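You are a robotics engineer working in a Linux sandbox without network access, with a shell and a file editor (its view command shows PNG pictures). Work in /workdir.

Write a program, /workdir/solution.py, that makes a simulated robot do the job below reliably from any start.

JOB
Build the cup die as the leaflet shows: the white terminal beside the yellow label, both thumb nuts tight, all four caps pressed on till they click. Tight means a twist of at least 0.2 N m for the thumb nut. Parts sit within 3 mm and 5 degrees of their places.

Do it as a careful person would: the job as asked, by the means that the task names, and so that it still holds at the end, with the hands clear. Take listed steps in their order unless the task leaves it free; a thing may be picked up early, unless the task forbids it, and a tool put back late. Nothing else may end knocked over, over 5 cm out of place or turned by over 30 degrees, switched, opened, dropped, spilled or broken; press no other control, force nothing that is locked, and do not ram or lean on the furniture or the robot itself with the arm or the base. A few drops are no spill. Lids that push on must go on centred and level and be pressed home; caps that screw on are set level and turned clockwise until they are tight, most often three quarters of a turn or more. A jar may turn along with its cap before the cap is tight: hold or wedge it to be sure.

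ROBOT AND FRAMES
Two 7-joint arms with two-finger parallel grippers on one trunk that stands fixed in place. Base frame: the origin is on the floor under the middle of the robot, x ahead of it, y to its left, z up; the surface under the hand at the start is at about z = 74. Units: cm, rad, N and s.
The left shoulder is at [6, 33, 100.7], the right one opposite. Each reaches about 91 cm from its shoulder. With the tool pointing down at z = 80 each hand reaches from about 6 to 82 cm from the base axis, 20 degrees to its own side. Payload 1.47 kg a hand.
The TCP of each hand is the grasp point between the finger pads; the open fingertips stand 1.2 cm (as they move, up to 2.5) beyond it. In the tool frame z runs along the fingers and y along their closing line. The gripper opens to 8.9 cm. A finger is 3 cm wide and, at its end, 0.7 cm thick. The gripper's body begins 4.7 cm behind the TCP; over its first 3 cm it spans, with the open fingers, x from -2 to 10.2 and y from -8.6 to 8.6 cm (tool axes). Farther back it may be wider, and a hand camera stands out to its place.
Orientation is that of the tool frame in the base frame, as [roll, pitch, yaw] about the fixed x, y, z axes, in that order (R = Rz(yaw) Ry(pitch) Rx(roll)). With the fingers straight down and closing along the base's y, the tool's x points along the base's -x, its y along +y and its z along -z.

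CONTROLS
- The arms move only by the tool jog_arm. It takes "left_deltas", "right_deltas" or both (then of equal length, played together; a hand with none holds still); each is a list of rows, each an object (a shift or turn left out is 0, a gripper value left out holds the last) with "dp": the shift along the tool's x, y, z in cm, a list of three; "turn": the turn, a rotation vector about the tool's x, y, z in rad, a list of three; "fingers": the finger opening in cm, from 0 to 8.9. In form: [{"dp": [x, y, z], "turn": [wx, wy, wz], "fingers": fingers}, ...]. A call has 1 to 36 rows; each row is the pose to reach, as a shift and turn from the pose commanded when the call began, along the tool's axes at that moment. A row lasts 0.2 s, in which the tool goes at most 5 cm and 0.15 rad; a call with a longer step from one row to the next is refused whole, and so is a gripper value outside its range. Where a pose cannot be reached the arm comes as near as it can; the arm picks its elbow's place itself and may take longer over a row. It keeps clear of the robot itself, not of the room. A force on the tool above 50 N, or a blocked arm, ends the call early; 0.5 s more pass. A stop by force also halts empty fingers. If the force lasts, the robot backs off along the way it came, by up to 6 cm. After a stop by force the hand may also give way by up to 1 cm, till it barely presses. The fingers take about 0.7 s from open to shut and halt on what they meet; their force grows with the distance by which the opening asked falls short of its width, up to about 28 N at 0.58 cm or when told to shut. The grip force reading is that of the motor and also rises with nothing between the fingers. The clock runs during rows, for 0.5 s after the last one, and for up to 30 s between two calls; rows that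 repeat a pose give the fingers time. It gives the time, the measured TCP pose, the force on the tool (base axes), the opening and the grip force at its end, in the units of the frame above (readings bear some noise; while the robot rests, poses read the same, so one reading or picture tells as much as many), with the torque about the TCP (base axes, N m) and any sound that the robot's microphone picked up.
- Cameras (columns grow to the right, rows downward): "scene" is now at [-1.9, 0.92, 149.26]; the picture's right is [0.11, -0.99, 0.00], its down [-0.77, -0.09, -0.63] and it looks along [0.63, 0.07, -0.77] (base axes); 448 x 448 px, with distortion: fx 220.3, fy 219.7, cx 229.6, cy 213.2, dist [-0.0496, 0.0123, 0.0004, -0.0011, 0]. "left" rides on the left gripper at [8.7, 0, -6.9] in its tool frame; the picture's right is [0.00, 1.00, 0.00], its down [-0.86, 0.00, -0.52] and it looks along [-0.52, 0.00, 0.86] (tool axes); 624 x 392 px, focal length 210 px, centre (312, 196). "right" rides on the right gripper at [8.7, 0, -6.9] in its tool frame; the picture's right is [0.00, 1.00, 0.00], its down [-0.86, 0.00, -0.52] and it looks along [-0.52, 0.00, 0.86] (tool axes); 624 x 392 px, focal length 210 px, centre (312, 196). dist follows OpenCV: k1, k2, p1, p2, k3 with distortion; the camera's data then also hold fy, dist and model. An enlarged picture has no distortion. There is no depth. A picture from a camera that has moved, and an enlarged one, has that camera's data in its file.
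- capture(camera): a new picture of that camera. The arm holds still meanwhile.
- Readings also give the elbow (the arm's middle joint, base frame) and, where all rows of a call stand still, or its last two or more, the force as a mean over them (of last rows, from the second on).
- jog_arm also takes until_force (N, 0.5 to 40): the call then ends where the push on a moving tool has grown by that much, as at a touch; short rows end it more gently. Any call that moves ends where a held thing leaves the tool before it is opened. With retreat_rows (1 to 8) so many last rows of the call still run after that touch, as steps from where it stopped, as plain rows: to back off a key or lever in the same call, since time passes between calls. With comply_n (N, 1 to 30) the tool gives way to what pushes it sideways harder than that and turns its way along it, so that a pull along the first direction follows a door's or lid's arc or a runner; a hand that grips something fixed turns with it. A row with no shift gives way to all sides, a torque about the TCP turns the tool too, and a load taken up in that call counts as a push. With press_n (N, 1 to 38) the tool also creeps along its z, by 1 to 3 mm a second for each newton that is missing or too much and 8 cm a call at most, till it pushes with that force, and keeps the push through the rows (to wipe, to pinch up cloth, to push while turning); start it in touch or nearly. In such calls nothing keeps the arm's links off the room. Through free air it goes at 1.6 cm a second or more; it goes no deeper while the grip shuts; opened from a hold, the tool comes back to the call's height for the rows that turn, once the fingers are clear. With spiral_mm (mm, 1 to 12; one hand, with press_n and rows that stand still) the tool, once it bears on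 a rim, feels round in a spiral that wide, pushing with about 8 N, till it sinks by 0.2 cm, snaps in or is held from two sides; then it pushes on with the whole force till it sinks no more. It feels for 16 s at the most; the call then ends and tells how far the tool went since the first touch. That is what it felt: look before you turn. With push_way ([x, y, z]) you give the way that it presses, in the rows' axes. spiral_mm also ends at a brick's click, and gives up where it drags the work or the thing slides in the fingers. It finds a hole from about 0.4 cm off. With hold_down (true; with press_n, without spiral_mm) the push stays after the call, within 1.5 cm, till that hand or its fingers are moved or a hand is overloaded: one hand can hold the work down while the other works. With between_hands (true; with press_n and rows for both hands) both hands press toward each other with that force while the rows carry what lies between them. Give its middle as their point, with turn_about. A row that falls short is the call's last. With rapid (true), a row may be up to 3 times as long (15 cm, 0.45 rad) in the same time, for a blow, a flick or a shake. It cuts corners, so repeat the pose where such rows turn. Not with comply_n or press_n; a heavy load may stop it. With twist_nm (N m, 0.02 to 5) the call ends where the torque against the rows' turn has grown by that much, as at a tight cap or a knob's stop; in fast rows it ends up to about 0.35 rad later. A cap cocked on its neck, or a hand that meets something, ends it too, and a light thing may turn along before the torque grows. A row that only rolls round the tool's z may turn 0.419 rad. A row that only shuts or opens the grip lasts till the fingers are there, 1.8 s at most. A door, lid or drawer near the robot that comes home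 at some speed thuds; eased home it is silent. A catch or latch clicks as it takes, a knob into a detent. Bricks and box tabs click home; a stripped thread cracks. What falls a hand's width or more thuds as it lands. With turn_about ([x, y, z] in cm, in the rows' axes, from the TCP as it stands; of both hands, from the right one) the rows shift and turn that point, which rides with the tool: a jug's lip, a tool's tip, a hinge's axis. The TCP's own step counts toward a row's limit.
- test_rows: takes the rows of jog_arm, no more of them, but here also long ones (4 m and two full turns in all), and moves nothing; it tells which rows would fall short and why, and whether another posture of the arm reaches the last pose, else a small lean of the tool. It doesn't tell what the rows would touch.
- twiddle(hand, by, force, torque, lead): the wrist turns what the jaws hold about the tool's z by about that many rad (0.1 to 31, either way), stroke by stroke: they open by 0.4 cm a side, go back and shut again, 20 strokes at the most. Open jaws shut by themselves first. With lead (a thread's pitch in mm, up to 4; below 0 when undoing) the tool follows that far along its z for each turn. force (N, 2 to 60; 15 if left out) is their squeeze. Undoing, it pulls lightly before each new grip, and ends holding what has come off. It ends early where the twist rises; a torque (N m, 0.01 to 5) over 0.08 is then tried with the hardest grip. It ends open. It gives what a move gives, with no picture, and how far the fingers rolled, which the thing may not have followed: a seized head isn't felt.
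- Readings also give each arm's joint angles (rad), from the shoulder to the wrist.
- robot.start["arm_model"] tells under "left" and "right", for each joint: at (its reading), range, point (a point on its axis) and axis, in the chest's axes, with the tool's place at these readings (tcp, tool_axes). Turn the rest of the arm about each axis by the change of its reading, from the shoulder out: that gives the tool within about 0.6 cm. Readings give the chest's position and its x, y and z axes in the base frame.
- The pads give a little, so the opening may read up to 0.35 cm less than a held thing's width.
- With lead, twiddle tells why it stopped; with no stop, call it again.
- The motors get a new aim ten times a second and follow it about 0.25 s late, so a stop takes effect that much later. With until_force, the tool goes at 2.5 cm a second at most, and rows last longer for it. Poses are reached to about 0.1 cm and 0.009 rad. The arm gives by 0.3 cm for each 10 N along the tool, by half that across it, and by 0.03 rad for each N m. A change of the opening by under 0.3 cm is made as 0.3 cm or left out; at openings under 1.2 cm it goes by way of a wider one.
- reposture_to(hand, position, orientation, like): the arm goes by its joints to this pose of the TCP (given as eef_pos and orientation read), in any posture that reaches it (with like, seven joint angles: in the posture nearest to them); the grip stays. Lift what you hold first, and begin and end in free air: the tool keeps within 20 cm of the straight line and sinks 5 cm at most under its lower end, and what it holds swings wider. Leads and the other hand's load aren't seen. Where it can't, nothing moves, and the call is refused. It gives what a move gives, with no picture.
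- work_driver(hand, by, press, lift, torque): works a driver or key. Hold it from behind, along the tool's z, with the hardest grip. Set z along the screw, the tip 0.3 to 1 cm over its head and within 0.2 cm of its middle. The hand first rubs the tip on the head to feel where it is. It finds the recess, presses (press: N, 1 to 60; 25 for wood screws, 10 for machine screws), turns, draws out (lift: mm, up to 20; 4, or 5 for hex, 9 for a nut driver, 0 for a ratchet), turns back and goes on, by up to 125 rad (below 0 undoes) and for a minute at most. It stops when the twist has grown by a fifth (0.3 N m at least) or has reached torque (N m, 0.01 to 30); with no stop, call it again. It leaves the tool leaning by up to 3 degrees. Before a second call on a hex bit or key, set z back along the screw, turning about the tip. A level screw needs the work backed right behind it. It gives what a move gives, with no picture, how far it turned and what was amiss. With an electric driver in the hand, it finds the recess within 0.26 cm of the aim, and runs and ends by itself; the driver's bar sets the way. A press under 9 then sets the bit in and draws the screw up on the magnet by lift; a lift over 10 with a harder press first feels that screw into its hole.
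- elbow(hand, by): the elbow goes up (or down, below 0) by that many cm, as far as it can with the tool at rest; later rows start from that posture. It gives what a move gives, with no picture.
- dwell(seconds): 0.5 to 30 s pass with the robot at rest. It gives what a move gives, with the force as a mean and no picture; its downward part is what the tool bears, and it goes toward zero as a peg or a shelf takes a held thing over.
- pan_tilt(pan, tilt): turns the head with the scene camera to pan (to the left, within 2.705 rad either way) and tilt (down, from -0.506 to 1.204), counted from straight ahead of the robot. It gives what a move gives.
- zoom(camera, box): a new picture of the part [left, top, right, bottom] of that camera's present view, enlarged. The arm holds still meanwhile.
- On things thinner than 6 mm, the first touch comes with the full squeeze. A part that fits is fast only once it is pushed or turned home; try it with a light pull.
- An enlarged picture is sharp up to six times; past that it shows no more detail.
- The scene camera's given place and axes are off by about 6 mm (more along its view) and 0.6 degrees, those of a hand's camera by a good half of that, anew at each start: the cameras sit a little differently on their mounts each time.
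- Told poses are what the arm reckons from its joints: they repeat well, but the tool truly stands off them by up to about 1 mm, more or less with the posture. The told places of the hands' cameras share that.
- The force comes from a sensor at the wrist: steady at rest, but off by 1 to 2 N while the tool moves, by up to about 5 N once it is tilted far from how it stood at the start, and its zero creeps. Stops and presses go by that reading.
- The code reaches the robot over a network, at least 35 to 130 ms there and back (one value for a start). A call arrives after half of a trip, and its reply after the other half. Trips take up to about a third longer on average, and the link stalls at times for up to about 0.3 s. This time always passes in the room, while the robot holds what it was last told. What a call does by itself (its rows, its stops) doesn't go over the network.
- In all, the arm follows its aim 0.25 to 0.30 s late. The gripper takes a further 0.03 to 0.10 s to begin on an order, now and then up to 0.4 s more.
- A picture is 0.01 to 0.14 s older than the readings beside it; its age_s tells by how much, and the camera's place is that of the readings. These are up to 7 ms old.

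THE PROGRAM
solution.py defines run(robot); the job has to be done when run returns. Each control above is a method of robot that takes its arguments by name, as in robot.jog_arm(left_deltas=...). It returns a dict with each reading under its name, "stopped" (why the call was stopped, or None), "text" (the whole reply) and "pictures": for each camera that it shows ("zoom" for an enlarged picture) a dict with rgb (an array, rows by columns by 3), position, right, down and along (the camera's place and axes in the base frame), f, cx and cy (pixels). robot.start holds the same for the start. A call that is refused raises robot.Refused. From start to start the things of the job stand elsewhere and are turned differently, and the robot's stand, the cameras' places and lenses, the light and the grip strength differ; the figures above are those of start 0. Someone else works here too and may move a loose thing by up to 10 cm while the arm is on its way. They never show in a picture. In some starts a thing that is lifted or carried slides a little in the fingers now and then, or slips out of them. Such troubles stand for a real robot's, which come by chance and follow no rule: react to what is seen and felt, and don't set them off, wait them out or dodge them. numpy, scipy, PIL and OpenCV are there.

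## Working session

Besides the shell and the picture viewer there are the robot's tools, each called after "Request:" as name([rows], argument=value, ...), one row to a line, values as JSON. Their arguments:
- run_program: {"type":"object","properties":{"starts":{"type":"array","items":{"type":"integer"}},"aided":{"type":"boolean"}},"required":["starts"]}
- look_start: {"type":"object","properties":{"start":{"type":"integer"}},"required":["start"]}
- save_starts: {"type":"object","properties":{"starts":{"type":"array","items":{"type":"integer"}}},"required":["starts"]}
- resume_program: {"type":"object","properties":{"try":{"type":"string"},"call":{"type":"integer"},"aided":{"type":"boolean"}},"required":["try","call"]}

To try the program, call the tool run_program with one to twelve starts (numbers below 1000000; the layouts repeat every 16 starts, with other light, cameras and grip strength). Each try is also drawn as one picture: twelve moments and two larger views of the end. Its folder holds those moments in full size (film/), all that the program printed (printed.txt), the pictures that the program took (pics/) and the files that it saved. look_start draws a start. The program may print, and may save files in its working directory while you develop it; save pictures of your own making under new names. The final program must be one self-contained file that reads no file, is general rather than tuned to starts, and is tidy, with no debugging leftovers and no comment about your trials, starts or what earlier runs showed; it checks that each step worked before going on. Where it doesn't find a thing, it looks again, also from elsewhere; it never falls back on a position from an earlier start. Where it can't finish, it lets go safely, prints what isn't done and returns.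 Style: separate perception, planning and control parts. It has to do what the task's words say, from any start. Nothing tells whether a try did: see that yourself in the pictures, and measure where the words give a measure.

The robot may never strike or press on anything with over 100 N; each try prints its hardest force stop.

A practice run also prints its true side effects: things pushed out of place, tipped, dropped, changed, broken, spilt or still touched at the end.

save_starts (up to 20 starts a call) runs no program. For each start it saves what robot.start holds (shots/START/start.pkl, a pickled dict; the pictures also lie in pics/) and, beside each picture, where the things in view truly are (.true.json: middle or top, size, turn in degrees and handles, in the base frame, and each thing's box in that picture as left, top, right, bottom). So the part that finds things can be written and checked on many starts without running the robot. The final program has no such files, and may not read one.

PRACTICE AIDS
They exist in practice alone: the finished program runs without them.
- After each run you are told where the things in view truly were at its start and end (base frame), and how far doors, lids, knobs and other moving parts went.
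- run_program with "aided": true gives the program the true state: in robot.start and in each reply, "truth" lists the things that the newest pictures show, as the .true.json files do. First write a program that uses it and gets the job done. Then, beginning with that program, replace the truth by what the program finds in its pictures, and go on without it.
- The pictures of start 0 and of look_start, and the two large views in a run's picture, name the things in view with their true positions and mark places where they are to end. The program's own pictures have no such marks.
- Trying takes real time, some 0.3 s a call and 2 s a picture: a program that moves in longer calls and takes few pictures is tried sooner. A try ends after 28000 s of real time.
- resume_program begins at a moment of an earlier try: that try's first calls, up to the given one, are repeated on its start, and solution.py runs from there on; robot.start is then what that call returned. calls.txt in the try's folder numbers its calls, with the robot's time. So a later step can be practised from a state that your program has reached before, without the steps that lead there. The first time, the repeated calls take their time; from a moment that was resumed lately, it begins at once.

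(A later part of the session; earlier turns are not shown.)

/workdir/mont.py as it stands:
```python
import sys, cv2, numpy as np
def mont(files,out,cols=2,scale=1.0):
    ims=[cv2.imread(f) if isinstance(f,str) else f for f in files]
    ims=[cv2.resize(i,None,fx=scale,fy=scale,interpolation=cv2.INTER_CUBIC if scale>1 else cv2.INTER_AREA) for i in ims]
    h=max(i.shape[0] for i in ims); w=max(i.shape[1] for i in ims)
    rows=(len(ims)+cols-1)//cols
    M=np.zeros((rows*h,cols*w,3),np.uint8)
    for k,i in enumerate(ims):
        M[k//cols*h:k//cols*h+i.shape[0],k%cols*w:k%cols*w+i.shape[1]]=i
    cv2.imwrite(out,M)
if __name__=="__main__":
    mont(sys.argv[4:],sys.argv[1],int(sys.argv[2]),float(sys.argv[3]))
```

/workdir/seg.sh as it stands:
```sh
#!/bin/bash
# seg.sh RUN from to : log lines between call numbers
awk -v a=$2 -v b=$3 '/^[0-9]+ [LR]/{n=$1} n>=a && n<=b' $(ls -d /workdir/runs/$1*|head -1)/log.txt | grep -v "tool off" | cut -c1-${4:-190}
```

Request:
run_program(starts=[49,51,54,58,59,60,61,63])

```text
start 49: the program ran to its end; ended at 2471 s after 889 calls; force stops 0; side effects: none; picture: runs/026_start49/film.png
truly, at the start (base frame, cm): insulating plate middle [52.2, 28.0, 75.6], turned 101.0 degrees; heater plate middle [66.6, 34.8, 75.8], turned 90.0 degrees; cavity block middle [78.1, 26.0, 76.3], turned -93.0 degrees; punch plate middle [79.5, -4.9, 75.8], turned -91.0 degrees; ejector plug middle [45.8, -11.2, 75.0], turned 148.0 degrees; cup punch middle [67.1, 16.6, 78.7], turned 25.0 degrees; draw ring middle [70.5, -6.5, 75.7], turned -90.0 degrees; guide pillar middle [78.5, -24.5, 80.7], turned -90.0 degrees; rubber spring middle [71.0, -23.5, 77.5], turned -90.0 degrees; ejector plug middle [54.5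, -27.0, 76.2], turned -90.0 degrees; cup punch middle [46.1, -17.6, 77.5], turned 130.0 degrees; draw ring middle [70.5, -14.7, 75.7], turned -90.0 degrees; guide pillar middle [78.5, -31.5, 80.7], turned -90.0 degrees; rubber spring middle [73.5, -40.1, 77.5], turned 128.0 degrees; thumb nut middle [54.5, -32.5, 76.0], turned 90.0 degrees; punch cap middle [62.5, -21.5, 76.0], turned 90.0 degrees
truly, at the end (base frame, cm): insulating plate middle [58.6, -2.0, 77.2], turned 90.0 degrees; heater plate middle [58.0, -2.0, 78.2], turned -90.0 degrees; cavity block middle [58.6, -2.0, 79.9], turned -90.0 degrees; punch plate middle [58.7, -2.0, 85.0], turned 90.0 degrees; ejector plug middle [58.6, 1.0, 78.6], turned 146.0 degrees; cup punch middle [58.7, 0.9, 83.1], turned -37.0 degrees; draw ring middle [58.8, 0.9, 81.5], turned -45.0 degrees; guide pillar middle [58.7, 10.5, 82.3], turned -56.0 degrees; rubber spring middle [58.6, 10.5, 82.1], turned -30.0 degrees; ejector plug middle [58.6, -4.8, 78.6], turned -89.0 degrees; cup punch middle [58.6, -4.8, 83.1], turned 113.0 degrees; draw ring middle [58.6, -4.8, 81.5], turned -14.0 degrees; guide pillar middle [58.6, -14.3, 82.3], turned -75.0 degrees; rubber spring middle [58.6, -14.3, 82.1], turned -171.0 degrees; thumb nut middle [58.6, 6.0, 81.8], turned 115.0 degrees; punch cap middle [58.7, 0.9, 86.5], turned 120.0 degrees
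done 20 real 4561 11 mishaps

start 51: the program ran to its end; ended at 1878 s after 695 calls; force stops 0; side effects: none; picture: runs/026_start51/film.png
truly, at the start (base frame, cm): insulating plate middle [46.1, 24.2, 75.6], turned 67.0 degrees; heater plate middle [62.6, 35.5, 75.8], turned -97.0 degrees; cavity block middle [72.9, 23.4, 76.3], turned 81.0 degrees; punch plate middle [74.5, -2.0, 75.8], turned -90.0 degrees; ejector plug middle [49.5, -21.5, 76.2], turned -90.0 degrees; cup punch middle [65.5, 9.0, 78.7], turned -90.0 degrees; draw ring middle [65.5, -6.5, 75.7], turned -90.0 degrees; guide pillar middle [73.5, -24.5, 80.7], turned -90.0 degrees; rubber spring middle [66.0, -23.5, 77.5], turned -90.0 degrees; ejector plug middle [49.5, -27.0, 76.2], turned -90.0 degrees; cup punch middle [41.5, 2.0, 77.5], turned 175.0 degrees; draw ring middle [35.6, -6.6, 74.5], turned -164.0 degrees; guide pillar middle [73.5, -31.5, 80.7], turned -90.0 degrees; rubber spring middle [81.6, -35.5, 75.5], turned 94.0 degrees; thumb nut middle [49.5, -32.5, 76.0], turned 90.0 degrees; punch cap middle [55.1, -20.1, 76.0], turned 63.0 degrees
truly, at the end (base frame, cm): insulating plate middle [53.5, -2.0, 77.2], turned 90.0 degrees; heater plate middle [53.0, -2.0, 78.2], turned -90.0 degrees; cavity block middle [53.6, -2.0, 79.9], turned 90.0 degrees; punch plate middle [53.6, -1.8, 85.0], turned -90.0 degrees; ejector plug middle [53.5, 0.9, 78.6], turned -91.0 degrees; cup punch middle [53.6, -4.8, 83.1], turned -151.0 degrees; draw ring middle [53.7, 1.0, 81.5], turned -61.0 degrees; guide pillar middle [53.5, 10.5, 82.3], turned -73.0 degrees; rubber spring middle [53.5, 10.5, 82.1], turned -23.0 degrees; ejector plug middle [53.5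, -4.8, 78.6], turned -90.0 degrees; cup punch middle [53.6, 1.0, 83.1], turned -156.0 degrees; draw ring middle [53.6, -4.8, 81.5], turned -148.0 degrees; guide pillar middle [53.5, -14.3, 82.3], turned -76.0 degrees; rubber spring middle [53.6, -14.4, 82.1], turned -2.0 degrees; thumb nut middle [53.5, 5.9, 81.8], turned 106.0 degrees; punch cap middle [53.6, 1.0, 86.5], turned -174.0 degrees
done 20 real 3324 5 mishaps

start 54: the program ran to its end; ended at 1349 s after 496 calls; force stops 0; side effects: none; picture: runs/026_start54/film.png
truly, at the start (base frame, cm): insulating plate middle [43.8, 36.1, 75.3], turned -117.0 degrees; heater plate middle [59.4, 31.0, 75.8], turned -90.0 degrees; cavity block middle [75.2, 38.5, 76.3], turned -162.0 degrees; punch plate middle [74.5, 3.0, 75.8], turned -90.0 degrees; ejector plug middle [42.7, 2.8, 75.0], turned 161.0 degrees; cup punch middle [63.7, 16.0, 78.7], turned -67.0 degrees; draw ring middle [30.6, 10.5, 74.5], turned -77.0 degrees; guide pillar middle [73.5, -19.5, 80.7], turned -90.0 degrees; rubber spring middle [66.0, -18.5, 77.5], turned -90.0 degrees; ejector plug middle [49.5, -22.0, 76.2], turned -90.0 degrees; cup punch middle [65.5, 6.5, 78.7], turned -90.0 degrees; draw ring middle [65.5, -9.7, 75.7], turned -90.0 degrees; guide pillar middle [73.5, -26.5, 80.7], turned -90.0 degrees; rubber spring middle [77.5, -31.7, 77.5], turned 95.0 degrees; thumb nut middle [49.5, -27.5, 76.0], turned 90.0 degrees; punch cap middle [57.5, -16.5, 76.0], turned 90.0 degrees
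truly, at the end (base frame, cm): insulating plate middle [53.6, 3.0, 77.2], turned -90.0 degrees; heater plate middle [52.9, 3.0, 78.2], turned -90.0 degrees; cavity block middle [53.6, 3.0, 79.9], turned 90.0 degrees; punch plate middle [53.6, 2.9, 85.0], turned -90.0 degrees; ejector plug middle [53.5, 5.9, 78.6], turned -169.0 degrees; cup punch middle [53.6, 0.1, 83.1], turned -128.0 degrees; draw ring middle [53.7, 0.2, 81.5], turned -76.0 degrees; rubber spring middle [53.6, 15.5, 82.1], turned -44.0 degrees; ejector plug middle [53.5, 0.1, 78.6], turned -75.0 degrees; cup punch middle [53.6, 5.9, 83.1], turned -135.0 degrees; draw ring middle [53.5, 6.0, 81.5], turned -64.0 degrees; guide pillar middle [53.5, -9.4, 82.3], turned -90.0 degrees; rubber spring middle [53.6, -9.4, 82.1], turned 65.0 degrees; thumb nut middle [53.5, 10.9, 81.8], turned 104.0 degrees; punch cap middle [53.6, 5.9, 86.5], turned 120.0 degrees; pillar cap middle [53.5, 15.4, 87.4], turned 90.0 degrees
done 20 real 2584 0 mishaps

start 58: the program ran to its end; ended at 1751 s after 609 calls; force stops 0; side effects: none; picture: runs/026_start58/film.png
truly, at the start (base frame, cm): insulating plate middle [45.2, 22.9, 75.4], turned 86.0 degrees; heater plate middle [59.4, 16.0, 75.8], turned -90.0 degrees; cavity block middle [73.8, 17.9, 76.3], turned 25.0 degrees; punch plate middle [74.5, -12.0, 75.8], turned -90.0 degrees; ejector plug middle [42.4, -16.0, 75.0], turned -51.0 degrees; cup punch middle [49.2, 6.7, 78.7], turned -7.0 degrees; draw ring middle [65.5, -16.5, 75.7], turned -90.0 degrees; guide pillar middle [73.5, -34.5, 80.7], turned -90.0 degrees; rubber spring middle [66.0, -33.5, 77.5], turned -90.0 degrees; ejector plug middle [49.5, -37.0, 76.2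], turned -90.0 degrees; cup punch middle [40.3, 4.9, 77.5], turned -169.0 degrees; draw ring middle [65.5, -24.7, 75.7], turned -90.0 degrees; guide pillar middle [73.5, -41.5, 80.7], turned -90.0 degrees; rubber spring middle [83.0, -45.0, 75.5], turned -96.0 degrees; thumb nut middle [49.5, -42.5, 76.0], turned 90.0 degrees; punch cap middle [57.5, -31.5, 76.0], turned 90.0 degrees
truly, at the end (base frame, cm): insulating plate middle [53.5, -12.0, 77.2], turned 90.0 degrees; heater plate middle [52.9, -11.9, 78.2], turned -90.0 degrees; cavity block middle [53.5, -11.9, 79.9], turned -90.0 degrees; punch plate middle [53.6, -12.0, 85.0], turned -90.0 degrees; ejector plug middle [53.5, -9.1, 78.6], turned -53.0 degrees; cup punch middle [53.5, -9.1, 83.1], turned 23.0 degrees; draw ring middle [53.5, -9.0, 81.5], turned -60.0 degrees; guide pillar middle [53.5, 0.4, 82.3], turned -59.0 degrees; rubber spring middle [53.5, 0.5, 82.1], turned -30.0 degrees; ejector plug middle [53.5, -14.9, 78.6], turned -80.0 degrees; cup punch middle [53.5, -14.8, 83.1], turned -139.0 degrees; draw ring middle [53.6, -14.8, 81.5], turned -46.0 degrees; guide pillar middle [53.5, -24.4, 82.3], turned -90.0 degrees; rubber spring middle [53.5, -24.3, 82.1], turned -76.0 degrees; thumb nut middle [53.5, -4.1, 81.8], turned 92.0 degrees; punch cap middle [53.5, -9.1, 86.5], turned 59.0 degrees
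solution.py:564: RuntimeWarning: overflow encountered in cast
  return np.array([cv2.distanceTransform(mask.astype(np.uint8), cv2.DIST_L2, 3) for mask in others], np.float16)
done 20 real 3162 2 mishaps

start 59: the program ran to its end; ended at 1739 s after 644 calls; force stops 0; side effects: none; picture: runs/026_start59/film.png
truly, at the start (base frame, cm): insulating plate middle [42.6, 32.7, 74.4], turned 69.0 degrees; heater plate middle [68.3, 29.0, 75.8], turned -89.0 degrees; cavity block middle [80.3, 38.5, 76.3], turned -77.0 degrees; punch plate middle [79.5, 3.0, 75.8], turned -90.0 degrees; ejector plug middle [47.4, -14.6, 75.0], turned -35.0 degrees; cup punch middle [56.3, 21.7, 78.7], turned 164.0 degrees; draw ring middle [70.5, -1.5, 75.7], turned -90.0 degrees; guide pillar middle [78.5, -19.5, 80.7], turned -90.0 degrees; rubber spring middle [70.4, -15.6, 77.5], turned 22.0 degrees; ejector plug middle [54.5, -22.0, 76.2], turned -90.0 degrees; cup punch middle [46.6, -1.6, 77.5], turned 148.0 degrees; draw ring middle [70.5, -9.7, 75.7], turned -90.0 degrees; guide pillar middle [78.5, -26.5, 80.7], turned -90.0 degrees; rubber spring middle [71.0, -25.5, 77.5], turned -90.0 degrees; thumb nut middle [54.5, -27.5, 76.0], turned 90.0 degrees; punch cap middle [65.7, -16.2, 76.0], turned 145.0 degrees
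truly, at the end (base frame, cm): insulating plate middle [58.5, 3.1, 77.2], turned 90.0 degrees; heater plate middle [57.9, 3.1, 78.2], turned -90.0 degrees; cavity block middle [58.5, 3.1, 79.9], turned -90.0 degrees; punch plate middle [58.6, 3.0, 85.0], turned -90.0 degrees; ejector plug middle [58.5, 6.0, 78.6], turned -7.0 degrees; cup punch middle [58.5, 0.2, 83.1], turned 118.0 degrees; draw ring middle [58.5, 5.9, 81.5], turned -90.0 degrees; rubber spring middle [58.5, 15.5, 82.1], turned 68.0 degrees; ejector plug middle [58.5, 0.2, 78.6], turned -90.0 degrees; cup punch middle [58.6, 6.0, 83.1], turned 178.0 degrees; draw ring middle [58.5, 0.3, 81.5], turned -104.0 degrees; guide pillar middle [58.5, -9.3, 82.3], turned -89.0 degrees; rubber spring middle [58.5, -9.3, 82.1], turned -45.0 degrees; thumb nut middle [58.5, 11.0, 81.8], turned -15.0 degrees; punch cap middle [58.6, 6.0, 86.5], turned 145.0 degrees; pillar cap middle [58.5, 15.5, 87.4], turned 74.0 degrees
done 20 real 3284 3 mishaps

start 60: the program ran to its end; ended at 1989 s after 712 calls; force stops 0; side effects: none; picture: runs/026_start60/film.png
truly, at the start (base frame, cm): insulating plate middle [51.6, 27.1, 75.6], turned -143.0 degrees; heater plate middle [66.5, 32.5, 75.8], turned -88.0 degrees; cavity block middle [81.3, 38.0, 76.3], turned -170.0 degrees; punch plate middle [79.5, 3.0, 75.8], turned -90.0 degrees; ejector plug middle [45.1, 2.0, 75.0], turned -91.0 degrees; cup punch middle [67.0, 19.3, 78.7], turned -7.0 degrees; draw ring middle [44.9, -4.2, 74.5], turned -29.0 degrees; guide pillar middle [78.5, -19.5, 80.7], turned -90.0 degrees; rubber spring middle [71.0, -18.5, 77.5], turned -90.0 degrees; ejector plug middle [54.5, -22.0, 76.2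], turned -90.0 degrees; cup punch middle [70.5, 6.5, 78.7], turned -90.0 degrees; draw ring middle [70.5, -9.7, 75.7], turned -90.0 degrees; guide pillar middle [78.5, -26.5, 80.7], turned -90.0 degrees; rubber spring middle [73.5, -28.4, 77.5], turned 157.0 degrees; thumb nut middle [54.5, -27.5, 76.0], turned 90.0 degrees; punch cap middle [62.5, -16.5, 76.0], turned 90.0 degrees
truly, at the end (base frame, cm): insulating plate middle [58.5, 2.9, 77.2], turned -90.0 degrees; heater plate middle [58.0, 3.0, 78.2], turned -90.0 degrees; cavity block middle [58.6, 2.9, 79.9], turned 90.0 degrees; punch plate middle [58.6, 2.9, 85.0], turned -90.0 degrees; ejector plug middle [58.5, 5.9, 78.6], turned -116.0 degrees; cup punch middle [58.7, 0.1, 83.1], turned -67.0 degrees; draw ring middle [58.7, 5.8, 81.5], turned -45.0 degrees; guide pillar middle [58.5, 15.4, 82.3], turned -75.0 degrees; rubber spring middle [58.6, 15.4, 82.1], turned -46.0 degrees; ejector plug middle [58.6, 0.1, 78.6], turned -106.0 degrees; cup punch middle [58.6, 5.8, 83.1], turned -152.0 degrees; draw ring middle [58.7, 0.1, 81.5], turned -46.0 degrees; guide pillar middle [58.5, -9.4, 82.3], turned -90.0 degrees; rubber spring middle [58.5, -9.4, 82.1], turned -159.0 degrees; thumb nut middle [58.5, 10.9, 81.8], turned 106.0 degrees; punch cap middle [58.6, 5.8, 86.5], turned 169.0 degrees
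done 20 real 3394 4 mishaps

start 61: the program ran to its end; ended at 1485 s after 552 calls; force stops 0; side effects: none; picture: runs/026_start61/film.png
truly, at the start (base frame, cm): insulating plate middle [45.0, 20.2, 75.4], turned 103.0 degrees; heater plate middle [59.4, 16.0, 75.8], turned -90.0 degrees; cavity block middle [78.3, 15.2, 76.3], turned 167.0 degrees; punch plate middle [74.5, -12.0, 75.8], turned -90.0 degrees; ejector plug middle [49.5, -31.5, 76.2], turned -90.0 degrees; cup punch middle [65.5, -1.0, 78.7], turned -90.0 degrees; draw ring middle [65.5, -16.5, 75.7], turned -90.0 degrees; guide pillar middle [73.5, -34.5, 80.7], turned -90.0 degrees; rubber spring middle [66.0, -33.5, 77.5], turned -90.0 degrees; ejector plug middle [49.5, -37.0, 76.2], turned -90.0 degrees; cup punch middle [39.5, -11.1, 77.5], turned 163.0 degrees; draw ring middle [65.5, -24.7, 75.7], turned -90.0 degrees; guide pillar middle [73.5, -41.5, 80.7], turned -90.0 degrees; rubber spring middle [74.0, -49.0, 77.5], turned 7.0 degrees; thumb nut middle [49.5, -42.5, 76.0], turned 90.0 degrees; punch cap middle [57.5, -31.5, 76.0], turned 90.0 degrees
truly, at the end (base frame, cm): insulating plate middle [53.5, -12.0, 77.2], turned 90.0 degrees; heater plate middle [53.0, -12.0, 78.2], turned -90.0 degrees; cavity block middle [53.6, -12.0, 79.9], turned 90.0 degrees; punch plate middle [53.6, -12.1, 85.0], turned -90.0 degrees; ejector plug middle [53.6, -9.2, 78.6], turned -86.0 degrees; cup punch middle [53.6, -15.0, 83.1], turned -45.0 degrees; draw ring middle [53.6, -9.1, 81.5], turned -90.0 degrees; guide pillar middle [53.6, 0.4, 82.3], turned -75.0 degrees; rubber spring middle [53.6, 0.4, 82.1], turned -30.0 degrees; ejector plug middle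 [53.6, -14.9, 78.6], turned -89.0 degrees; cup punch middle [53.7, -9.1, 83.1], turned -152.0 degrees; draw ring middle [53.7, -15.0, 81.5], turned -45.0 degrees; guide pillar middle [53.5, -24.4, 82.3], turned -90.0 degrees; rubber spring middle [53.6, -24.4, 82.1], turned -39.0 degrees; thumb nut middle [53.5, -4.1, 81.8], turned 91.0 degrees; punch cap middle [53.7, -9.1, 86.5], turned 106.0 degrees
done 20 real 2867 2 mishaps

start 63: the program ran to its end; ended at 1583 s after 590 calls; force stops 0; side effects: none; picture: runs/026_start63/film.png
truly, at the start (base frame, cm): insulating plate middle [53.2, 35.2, 75.6], turned 66.0 degrees; heater plate middle [64.4, 31.0, 75.8], turned -90.0 degrees; cavity block middle [74.5, 31.0, 76.3], turned -90.0 degrees; punch plate middle [79.5, 3.0, 75.8], turned -90.0 degrees; ejector plug middle [45.1, -0.3, 75.0], turned 77.0 degrees; cup punch middle [70.5, 14.0, 78.7], turned -90.0 degrees; draw ring middle [70.5, -1.5, 75.7], turned -90.0 degrees; guide pillar middle [78.5, -19.5, 80.7], turned -90.0 degrees; rubber spring middle [71.0, -18.5, 77.5], turned -90.0 degrees; ejector plug middle [54.5, -22.0, 76.2], turned -90.0 degrees; cup punch middle [70.5, 6.5, 78.7], turned -90.0 degrees; draw ring middle [70.5, -9.7, 75.7], turned -90.0 degrees; guide pillar middle [78.5, -26.5, 80.7], turned -90.0 degrees; rubber spring middle [74.2, -40.3, 75.6], turned 176.0 degrees; thumb nut middle [54.5, -27.5, 76.0], turned 90.0 degrees; punch cap middle [65.4, -15.5, 76.0], turned -150.0 degrees
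truly, at the end (base frame, cm): insulating plate middle [58.5, 3.1, 77.2], turned 90.0 degrees; heater plate middle [57.9, 3.1, 78.2], turned -90.0 degrees; cavity block middle [58.5, 3.0, 79.9], turned -90.0 degrees; punch plate middle [58.5, 3.0, 85.0], turned -90.0 degrees; ejector plug middle [58.5, 5.9, 78.6], turned 60.0 degrees; cup punch middle [58.5, 0.1, 83.1], turned -151.0 degrees; draw ring middle [58.6, 5.9, 81.5], turned -89.0 degrees; guide pillar middle [58.5, 15.5, 82.3], turned -60.0 degrees; rubber spring middle [58.6, 15.5, 82.1], turned -45.0 degrees; ejector plug middle [58.5, 0.1, 78.6], turned -31.0 degrees; cup punch middle [58.5, 5.9, 83.1], turned -165.0 degrees; draw ring middle [58.6, 0.2, 81.5], turned -45.0 degrees; guide pillar middle [58.5, -9.4, 82.3], turned -75.0 degrees; rubber spring middle [58.5, -9.3, 82.1], turned -144.0 degrees; thumb nut middle [58.5, 10.9, 81.8], turned -16.0 degrees; punch cap middle [58.5, 5.9, 86.5], turned -149.0 degrees
done 20 real 3014 1 mishaps
```

```bash
cd /workdir; for r in runs/026_*; do echo "## $r"; grep -E "=== MISHAP|hardest press|leant" $r/log.txt | sed 's/=== MISHAP //; s/(checkpoint \([0-9]*\).*/@\1/' | cut -c1-150 | head -14; done; ls runs/026_start49
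```

```text
## runs/026_start49
right draw ring: the right hand didn't get to its goal (stopped in row 11 (right hand): the held thing left the tool; the commanded pose is now the me
left guide pillar: the right hand didn't get to its goal (stopped in row 24 (right hand): the held thing left the tool; the commanded pose is now the 
left guide pillar: the guide pillar doesn't go in @448
right pillar cap: the right hand didn't get to its goal (stopped in row 9 (right hand): the held thing left the tool; the commanded pose is now the me
right pillar cap: the die isn't where it was @647
right pillar cap: the die isn't where it was @671
right pillar cap: the die isn't where it was @695
right pillar cap: the die isn't where it was @719
right pillar cap: the die isn't where it was @743
right pillar cap: the die isn't where it was @767
right pillar cap: the right hand didn't get to its goal (stopped in row 11 (right hand): the held thing left the tool; the commanded pose is now the m
## runs/026_start51
cavity block: the left hand didn't get to its goal (stopped in row 12 (left hand): the held thing left the tool; the commanded pose is now the measure
cavity block: the left hand didn't get to its goal (stopped in row 6 (left hand): the held thing left the tool; the commanded pose is now the measured
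cavity block: the left hand didn't get to its goal (stopped in row 8 (left hand): the held thing left the tool; the commanded pose is now the measured
right thumb nut: the right hand didn't get to its goal (stopped in row 21 (right hand): the held thing left the tool; the commanded pose is now the me
left rubber spring: the rubber spring doesn't go in @506
## runs/026_start54
## runs/026_start58
left ejector plug: the ejector plug isn't where it was @109
right ejector plug: the ejector plug lay where it couldn't be grasped @192
## runs/026_start59
left ejector plug: the left hand didn't get to its goal (stopped in row 9 (left hand): the held thing left the tool; the commanded pose is now the mea
left ejector plug: the right hand didn't get to its goal (stopped in row 9 (right hand): the held thing left the tool; the commanded pose is now the m
right punch cap: it isn't home @588
## runs/026_start60
cavity block: the left hand didn't get to its goal (stopped in row 8 (left hand): the held thing left the tool; the commanded pose is now the measured
left punch cap: the right hand didn't get to its goal (stopped in row 13 (right hand): the held thing left the tool; the commanded pose is now the mea
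right punch cap: the right hand didn't get to its goal (stopped in row 21 (right hand): the held thing left the tool; the commanded pose is now the me
right punch cap: the right hand didn't get to its goal (stopped in row 18 (right hand): the held thing left the tool; the commanded pose is now the me
## runs/026_start61
left pillar cap: the die isn't where it was @412
right punch cap: it isn't home @538
## runs/026_start63
left guide pillar: the guide pillar doesn't go in @337
calls.txt
ck
film
film.png
log.txt
o
pics
printed.txt
solution.py
```

View /workdir/runs/026_start49/film.png

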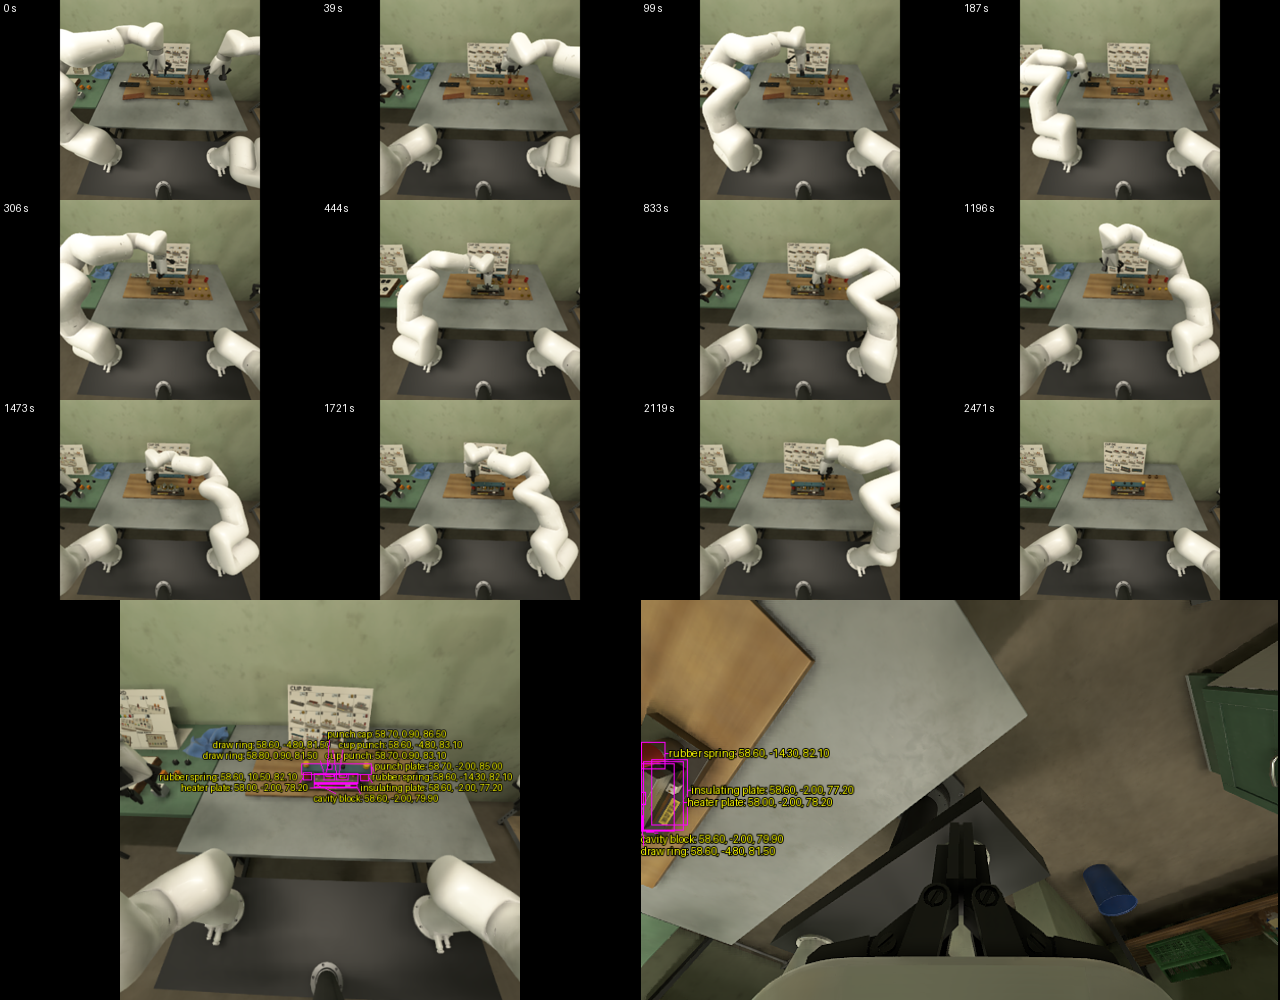

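```bash
cd /workdir; ./seg.sh 026_start49 640 647 170; ./seg.sh 026_start61 406 412 170; for r in runs/026_*; do grep "locate\[sight_die\]" $r/log.txt | awk '{print $4}' | tail -42 | tr '\n' ' ' | sed 's/0\.//g'; echo; done
```

```text
640 R 5r f3.9 p[60.14 -32.7 79.83] F[-0.1 0.2 0.3] w3.92
   refine pillar cap merit 0.89 at [60.11 -32.79 76.06] lean 0.1
642 R 3r p[60.18 -32.78 79.82] F[0. 0.5 0.6] w3.92
643 R 5r until_=5 p[60.2 -32.77 78.19] F[0.4 0.3 0.4] w3.92
644 R 1r f0.0 p[60.18 -32.77 78.21] F[0.2 0.2 0.3] w2.48
   held 0.84 d[-0.06 0. 0.09] turn[-0.1 0.8 -0. ]
   plan_put p[58.62 -14.52 89.55] head -165 tilt -0 c1.5 0.1s
646 R 19r p[58.65 -14.42 92.92] F[-0.1 0.2 0.3] w2.48
   held 0.77 d[-0.12 0. 0.12] turn[0.1 -0.1 -0. ]
   locate[sight_die] die share 0.40 d[0.09 0.09 -0. ] turn[0. -0. 0.1]
=== MISHAP right pillar cap: the die isn't where it was (checkpoint 647, real 3723s)
PRINT right pillar cap: the die isn't where it was
407 R 3r p[57.43 -42.08 79.77] F[0.3 -0.5 -0.1] w3.88
408 R 5r until_=5 p[57.53 -41.99 78.2 ] F[0.1 -0.5 0.2] w3.88
409 R 1r f0.0 p[57.52 -42. 78.19] F[0. -0.5 0.2] w2.48
   held 0.95 d[0.09 -0. -0.09] turn[-0. 0.4 0. ]
   plan_put p[53.69 0.27 89.57] head 135 tilt -0 c1.6 0.1s
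411 R 35r p[53.57 0.16 92.86] F[0.2 -0.5 -0.1] w2.48
   held 0.93 d[-0.05 0. 0.05] turn[-0. -0.1 0. ]
   locate[sight_die] die share 0.39 d[0.11 0.03 -0. ] turn[-0. -0. 0.2]
=== MISHAP left pillar cap: the die isn't where it was (checkpoint 412, real 2371s)
PRINT left pillar cap: the die isn't where it was
62 73 69 61 64 57 60 64 69 73 73 81 50 60 59 39 74 78 84 57 40 59 41 57 41 61 42 57 41 57 40 57 56 55 69 76 78 74 69 67 68 67 
72 76 79 86 83 84 70 87 85 79 84 82 86 84 76 77 77 79 66 71 76 79 64 68 72 77 52 55 69 58 83 88 86 73 60 61 79 85 86 81 83 84 
80 95 94 95 78 75 93 91 90 87 71 81 78 88 85 84 86 83 89 88 72 71 80 83 75 87 70 85 73 50 73 82 83 52 40 43 83 81 86 89 91 93 
66 72 56 79 74 78 84 83 75 88 88 75 83 81 88 77 83 83 82 81 70 74 78 80 75 88 55 59 71 48 46 38 36 73 70 87 80 49 61 81 85 85 
83 80 74 75 64 77 85 85 69 83 84 88 82 85 84 84 80 71 75 69 72 78 87 53 61 72 47 75 87 86 43 37 39 59 49 63 44 33 72 84 73 82 
68 75 75 86 84 89 86 85 80 85 89 82 82 81 87 77 74 66 69 72 77 74 77 53 61 67 52 75 82 83 85 86 88 69 84 87 85 73 71 78 64 57 
75 76 89 86 84 87 87 88 84 82 90 85 82 81 79 81 74 78 81 83 74 83 84 89 76 46 39 72 84 83 86 79 62 62 88 91 90 65 57 63 74 87 
81 83 79 74 72 56 90 73 71 62 78 88 83 84 87 92 81 72 56 55 83 85 67 69 70 83 51 62 73 43 80 83 87 53 39 40 84 80 87 83 80 86 
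```

```bash
cd /workdir; python mont.py v/m.jpg 2 1.3 runs/026_start49/o/647.jpg runs/026_start61/o/412.jpg runs/026_start59/o/588.jpg runs/026_start61/o/538.jpg; ./seg.sh 026_start59 574 588 150;  ./seg.sh 026_start61 524 538 150
```

```text
575 R 30r p[58.55 0.2 92.34] F[0.9 0.9 -0.1] w1.77
   held 0.74 d[-0.04 0.01 0.05] turn[-0.1 -0.2 0. ]
   locate[sight_die] die share 0.44 d[0.02 0.57 -0. ] turn[-0. 0. -0.]
   locate[sight_seat] cup punch share 0.22 d[0.04 0.08 -0. ] turn[-0.2 0.2 -0. ]
577 R 4r p[58.61 0.74 90.58] F[0.9 0.5 0.2] w1.77
   held 0.75 d[-0.02 0. 0.02] turn[-0. 0.2 -0. ]
579 R 10r until_=3 p[58.63 0.75 90.14] F[0.9 0.5 0.5] w1.77 STOP 6: touch
PRINT gap 1.01 [0. 0. 0.3 -0.04 0.01 0. ]
580 R 20r p[58.56 0.79 90.14] F[0.2 0. 4. ] w1.77
581 R 7r until_=3 p[58.54 0.78 90.14] F[0.7 0.2 0.9] w1.77 STOP 4: touch
PRINT gap 1.01 [-0.2 -0.3 0.7 -0.02 -0.01 -0.01]
582 R 20r p[58.68 0.78 90.14] F[1.3 1.9 3.3] w1.77
583 R 7r until_=3 p[58.66 0.76 90.14] F[0.7 0.9 0.7] w1.77 STOP 4: touch
PRINT gap 1.01 [-0.2 0.4 0.5 -0.06 -0.04 -0.01]
584 R 10r press_=10 spiral=4 p[58.45 0.43 89.24] F[0.4 -0.5 1.8] w1.77 STOP 10: it sank and bears again, or is held from two sides | the right tool we
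585 R 4r until_=3 p[58.55 0.52 89.25] F[0. -0.9 0.9] w1.77 STOP 4: touch
PRINT gap 0.12 [-0.9 -1.4 0.7 -0.08 -0.03 -0.01]
586 R 1r f2.6 p[58.5 0.52 89.15] F[0.7 0.7 -0.3] w2.55
587 R 4r p[58.43 0.51 91.79] F[0.8 0.6 -0.2] w2.55
   locate[sight_die] die share 0.33 d[-0.03 -0. -0. ] turn[-0. 0. 0.3]
   locate[sight_part] punch cap share 0.67 d[-0.06 -0.03 0.03] turn[0. -0.2 0. ]
   part [0.03 -0.06 0.63]
=== MISHAP right punch cap: it isn't home (checkpoint 588, real 3071s)
PRINT right punch cap: it isn't home
524 R 10r press_=10 spiral=4 p[53.66 -15.17 89.23] F[-0.5 -0.2 1.3] w1.76 STOP 10: it sank and bears again, or is held from two sides | the right tool
525 R 5r until_=3 p[53.66 -15.08 89.22] F[-0.6 -0.9 0.3] w1.76 STOP 4: touch
PRINT gap -0.01 [-0.5 -0.4 0.3 -0.02 0.02 -0.02]
526 R 1r f2.6 p[53.76 -15.08 89.21] F[-0.2 -0.5 0.1] w2.56
527 R 4r p[53.67 -15.1 91.88] F[0.2 -0.5 0.2] w2.56
   locate[sight_die] die share 0.57 d[0. -0.07 -0. ] turn[-0. -0. -0.]
   locate[sight_part] punch cap share 0.96 d[0.08 -0.22 -0.05] turn[0.2 0. 0. ]
   part [0.22 0.08 0.25]
529 R 1r f0.0 p[53.67 -15.1 91.85] F[0.1 -0.6 0.2] w0.00
530 R 6r p[53.75 -14.98 91.37] F[-0.1 -0.6 0.1] w0.00
531 R 12r until_=3 p[53.77 -14.97 89.92] F[-0.1 -0.7 0.5] w0.00 STOP 11: touch
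532 R 4r p[53.8 -14.97 89.9 ] F[-1.1 -1.7 6.5] w0.00
533 R 4r p[53.8 -14.98 89.88] F[-1.9 -1.7 13.6] w0.00
534 R 4r p[53.79 -15. 89.87] F[-0.8 -1.1 18.4] w0.00
535 R 4r p[53.74 -15. 89.75] F[-2. -1.1 24.2] w0.00 | heard: snap
536 R 5r p[53.76 -14.98 89.78] F[0.7 -0.8 2.8] w0.00
PRINT pressed -0.09092376041982675 True
537 R 4r p[53.71 -14.98 91.84] F[0. -0.5 0.1] w0.00
   locate[sight_die] die share 0.63 d[0. 0.18 -0. ] turn[-0. -0. -0.1]
   locate[sight_part] punch cap share 0.86 d[0.11 -0.15 0.32] turn[-0.5 0.7 -0. ]
   part [0.16 0.1 0.62]
=== MISHAP right punch cap: it isn't home (checkpoint 538, real 2839s)
PRINT right punch cap: it isn't home
```

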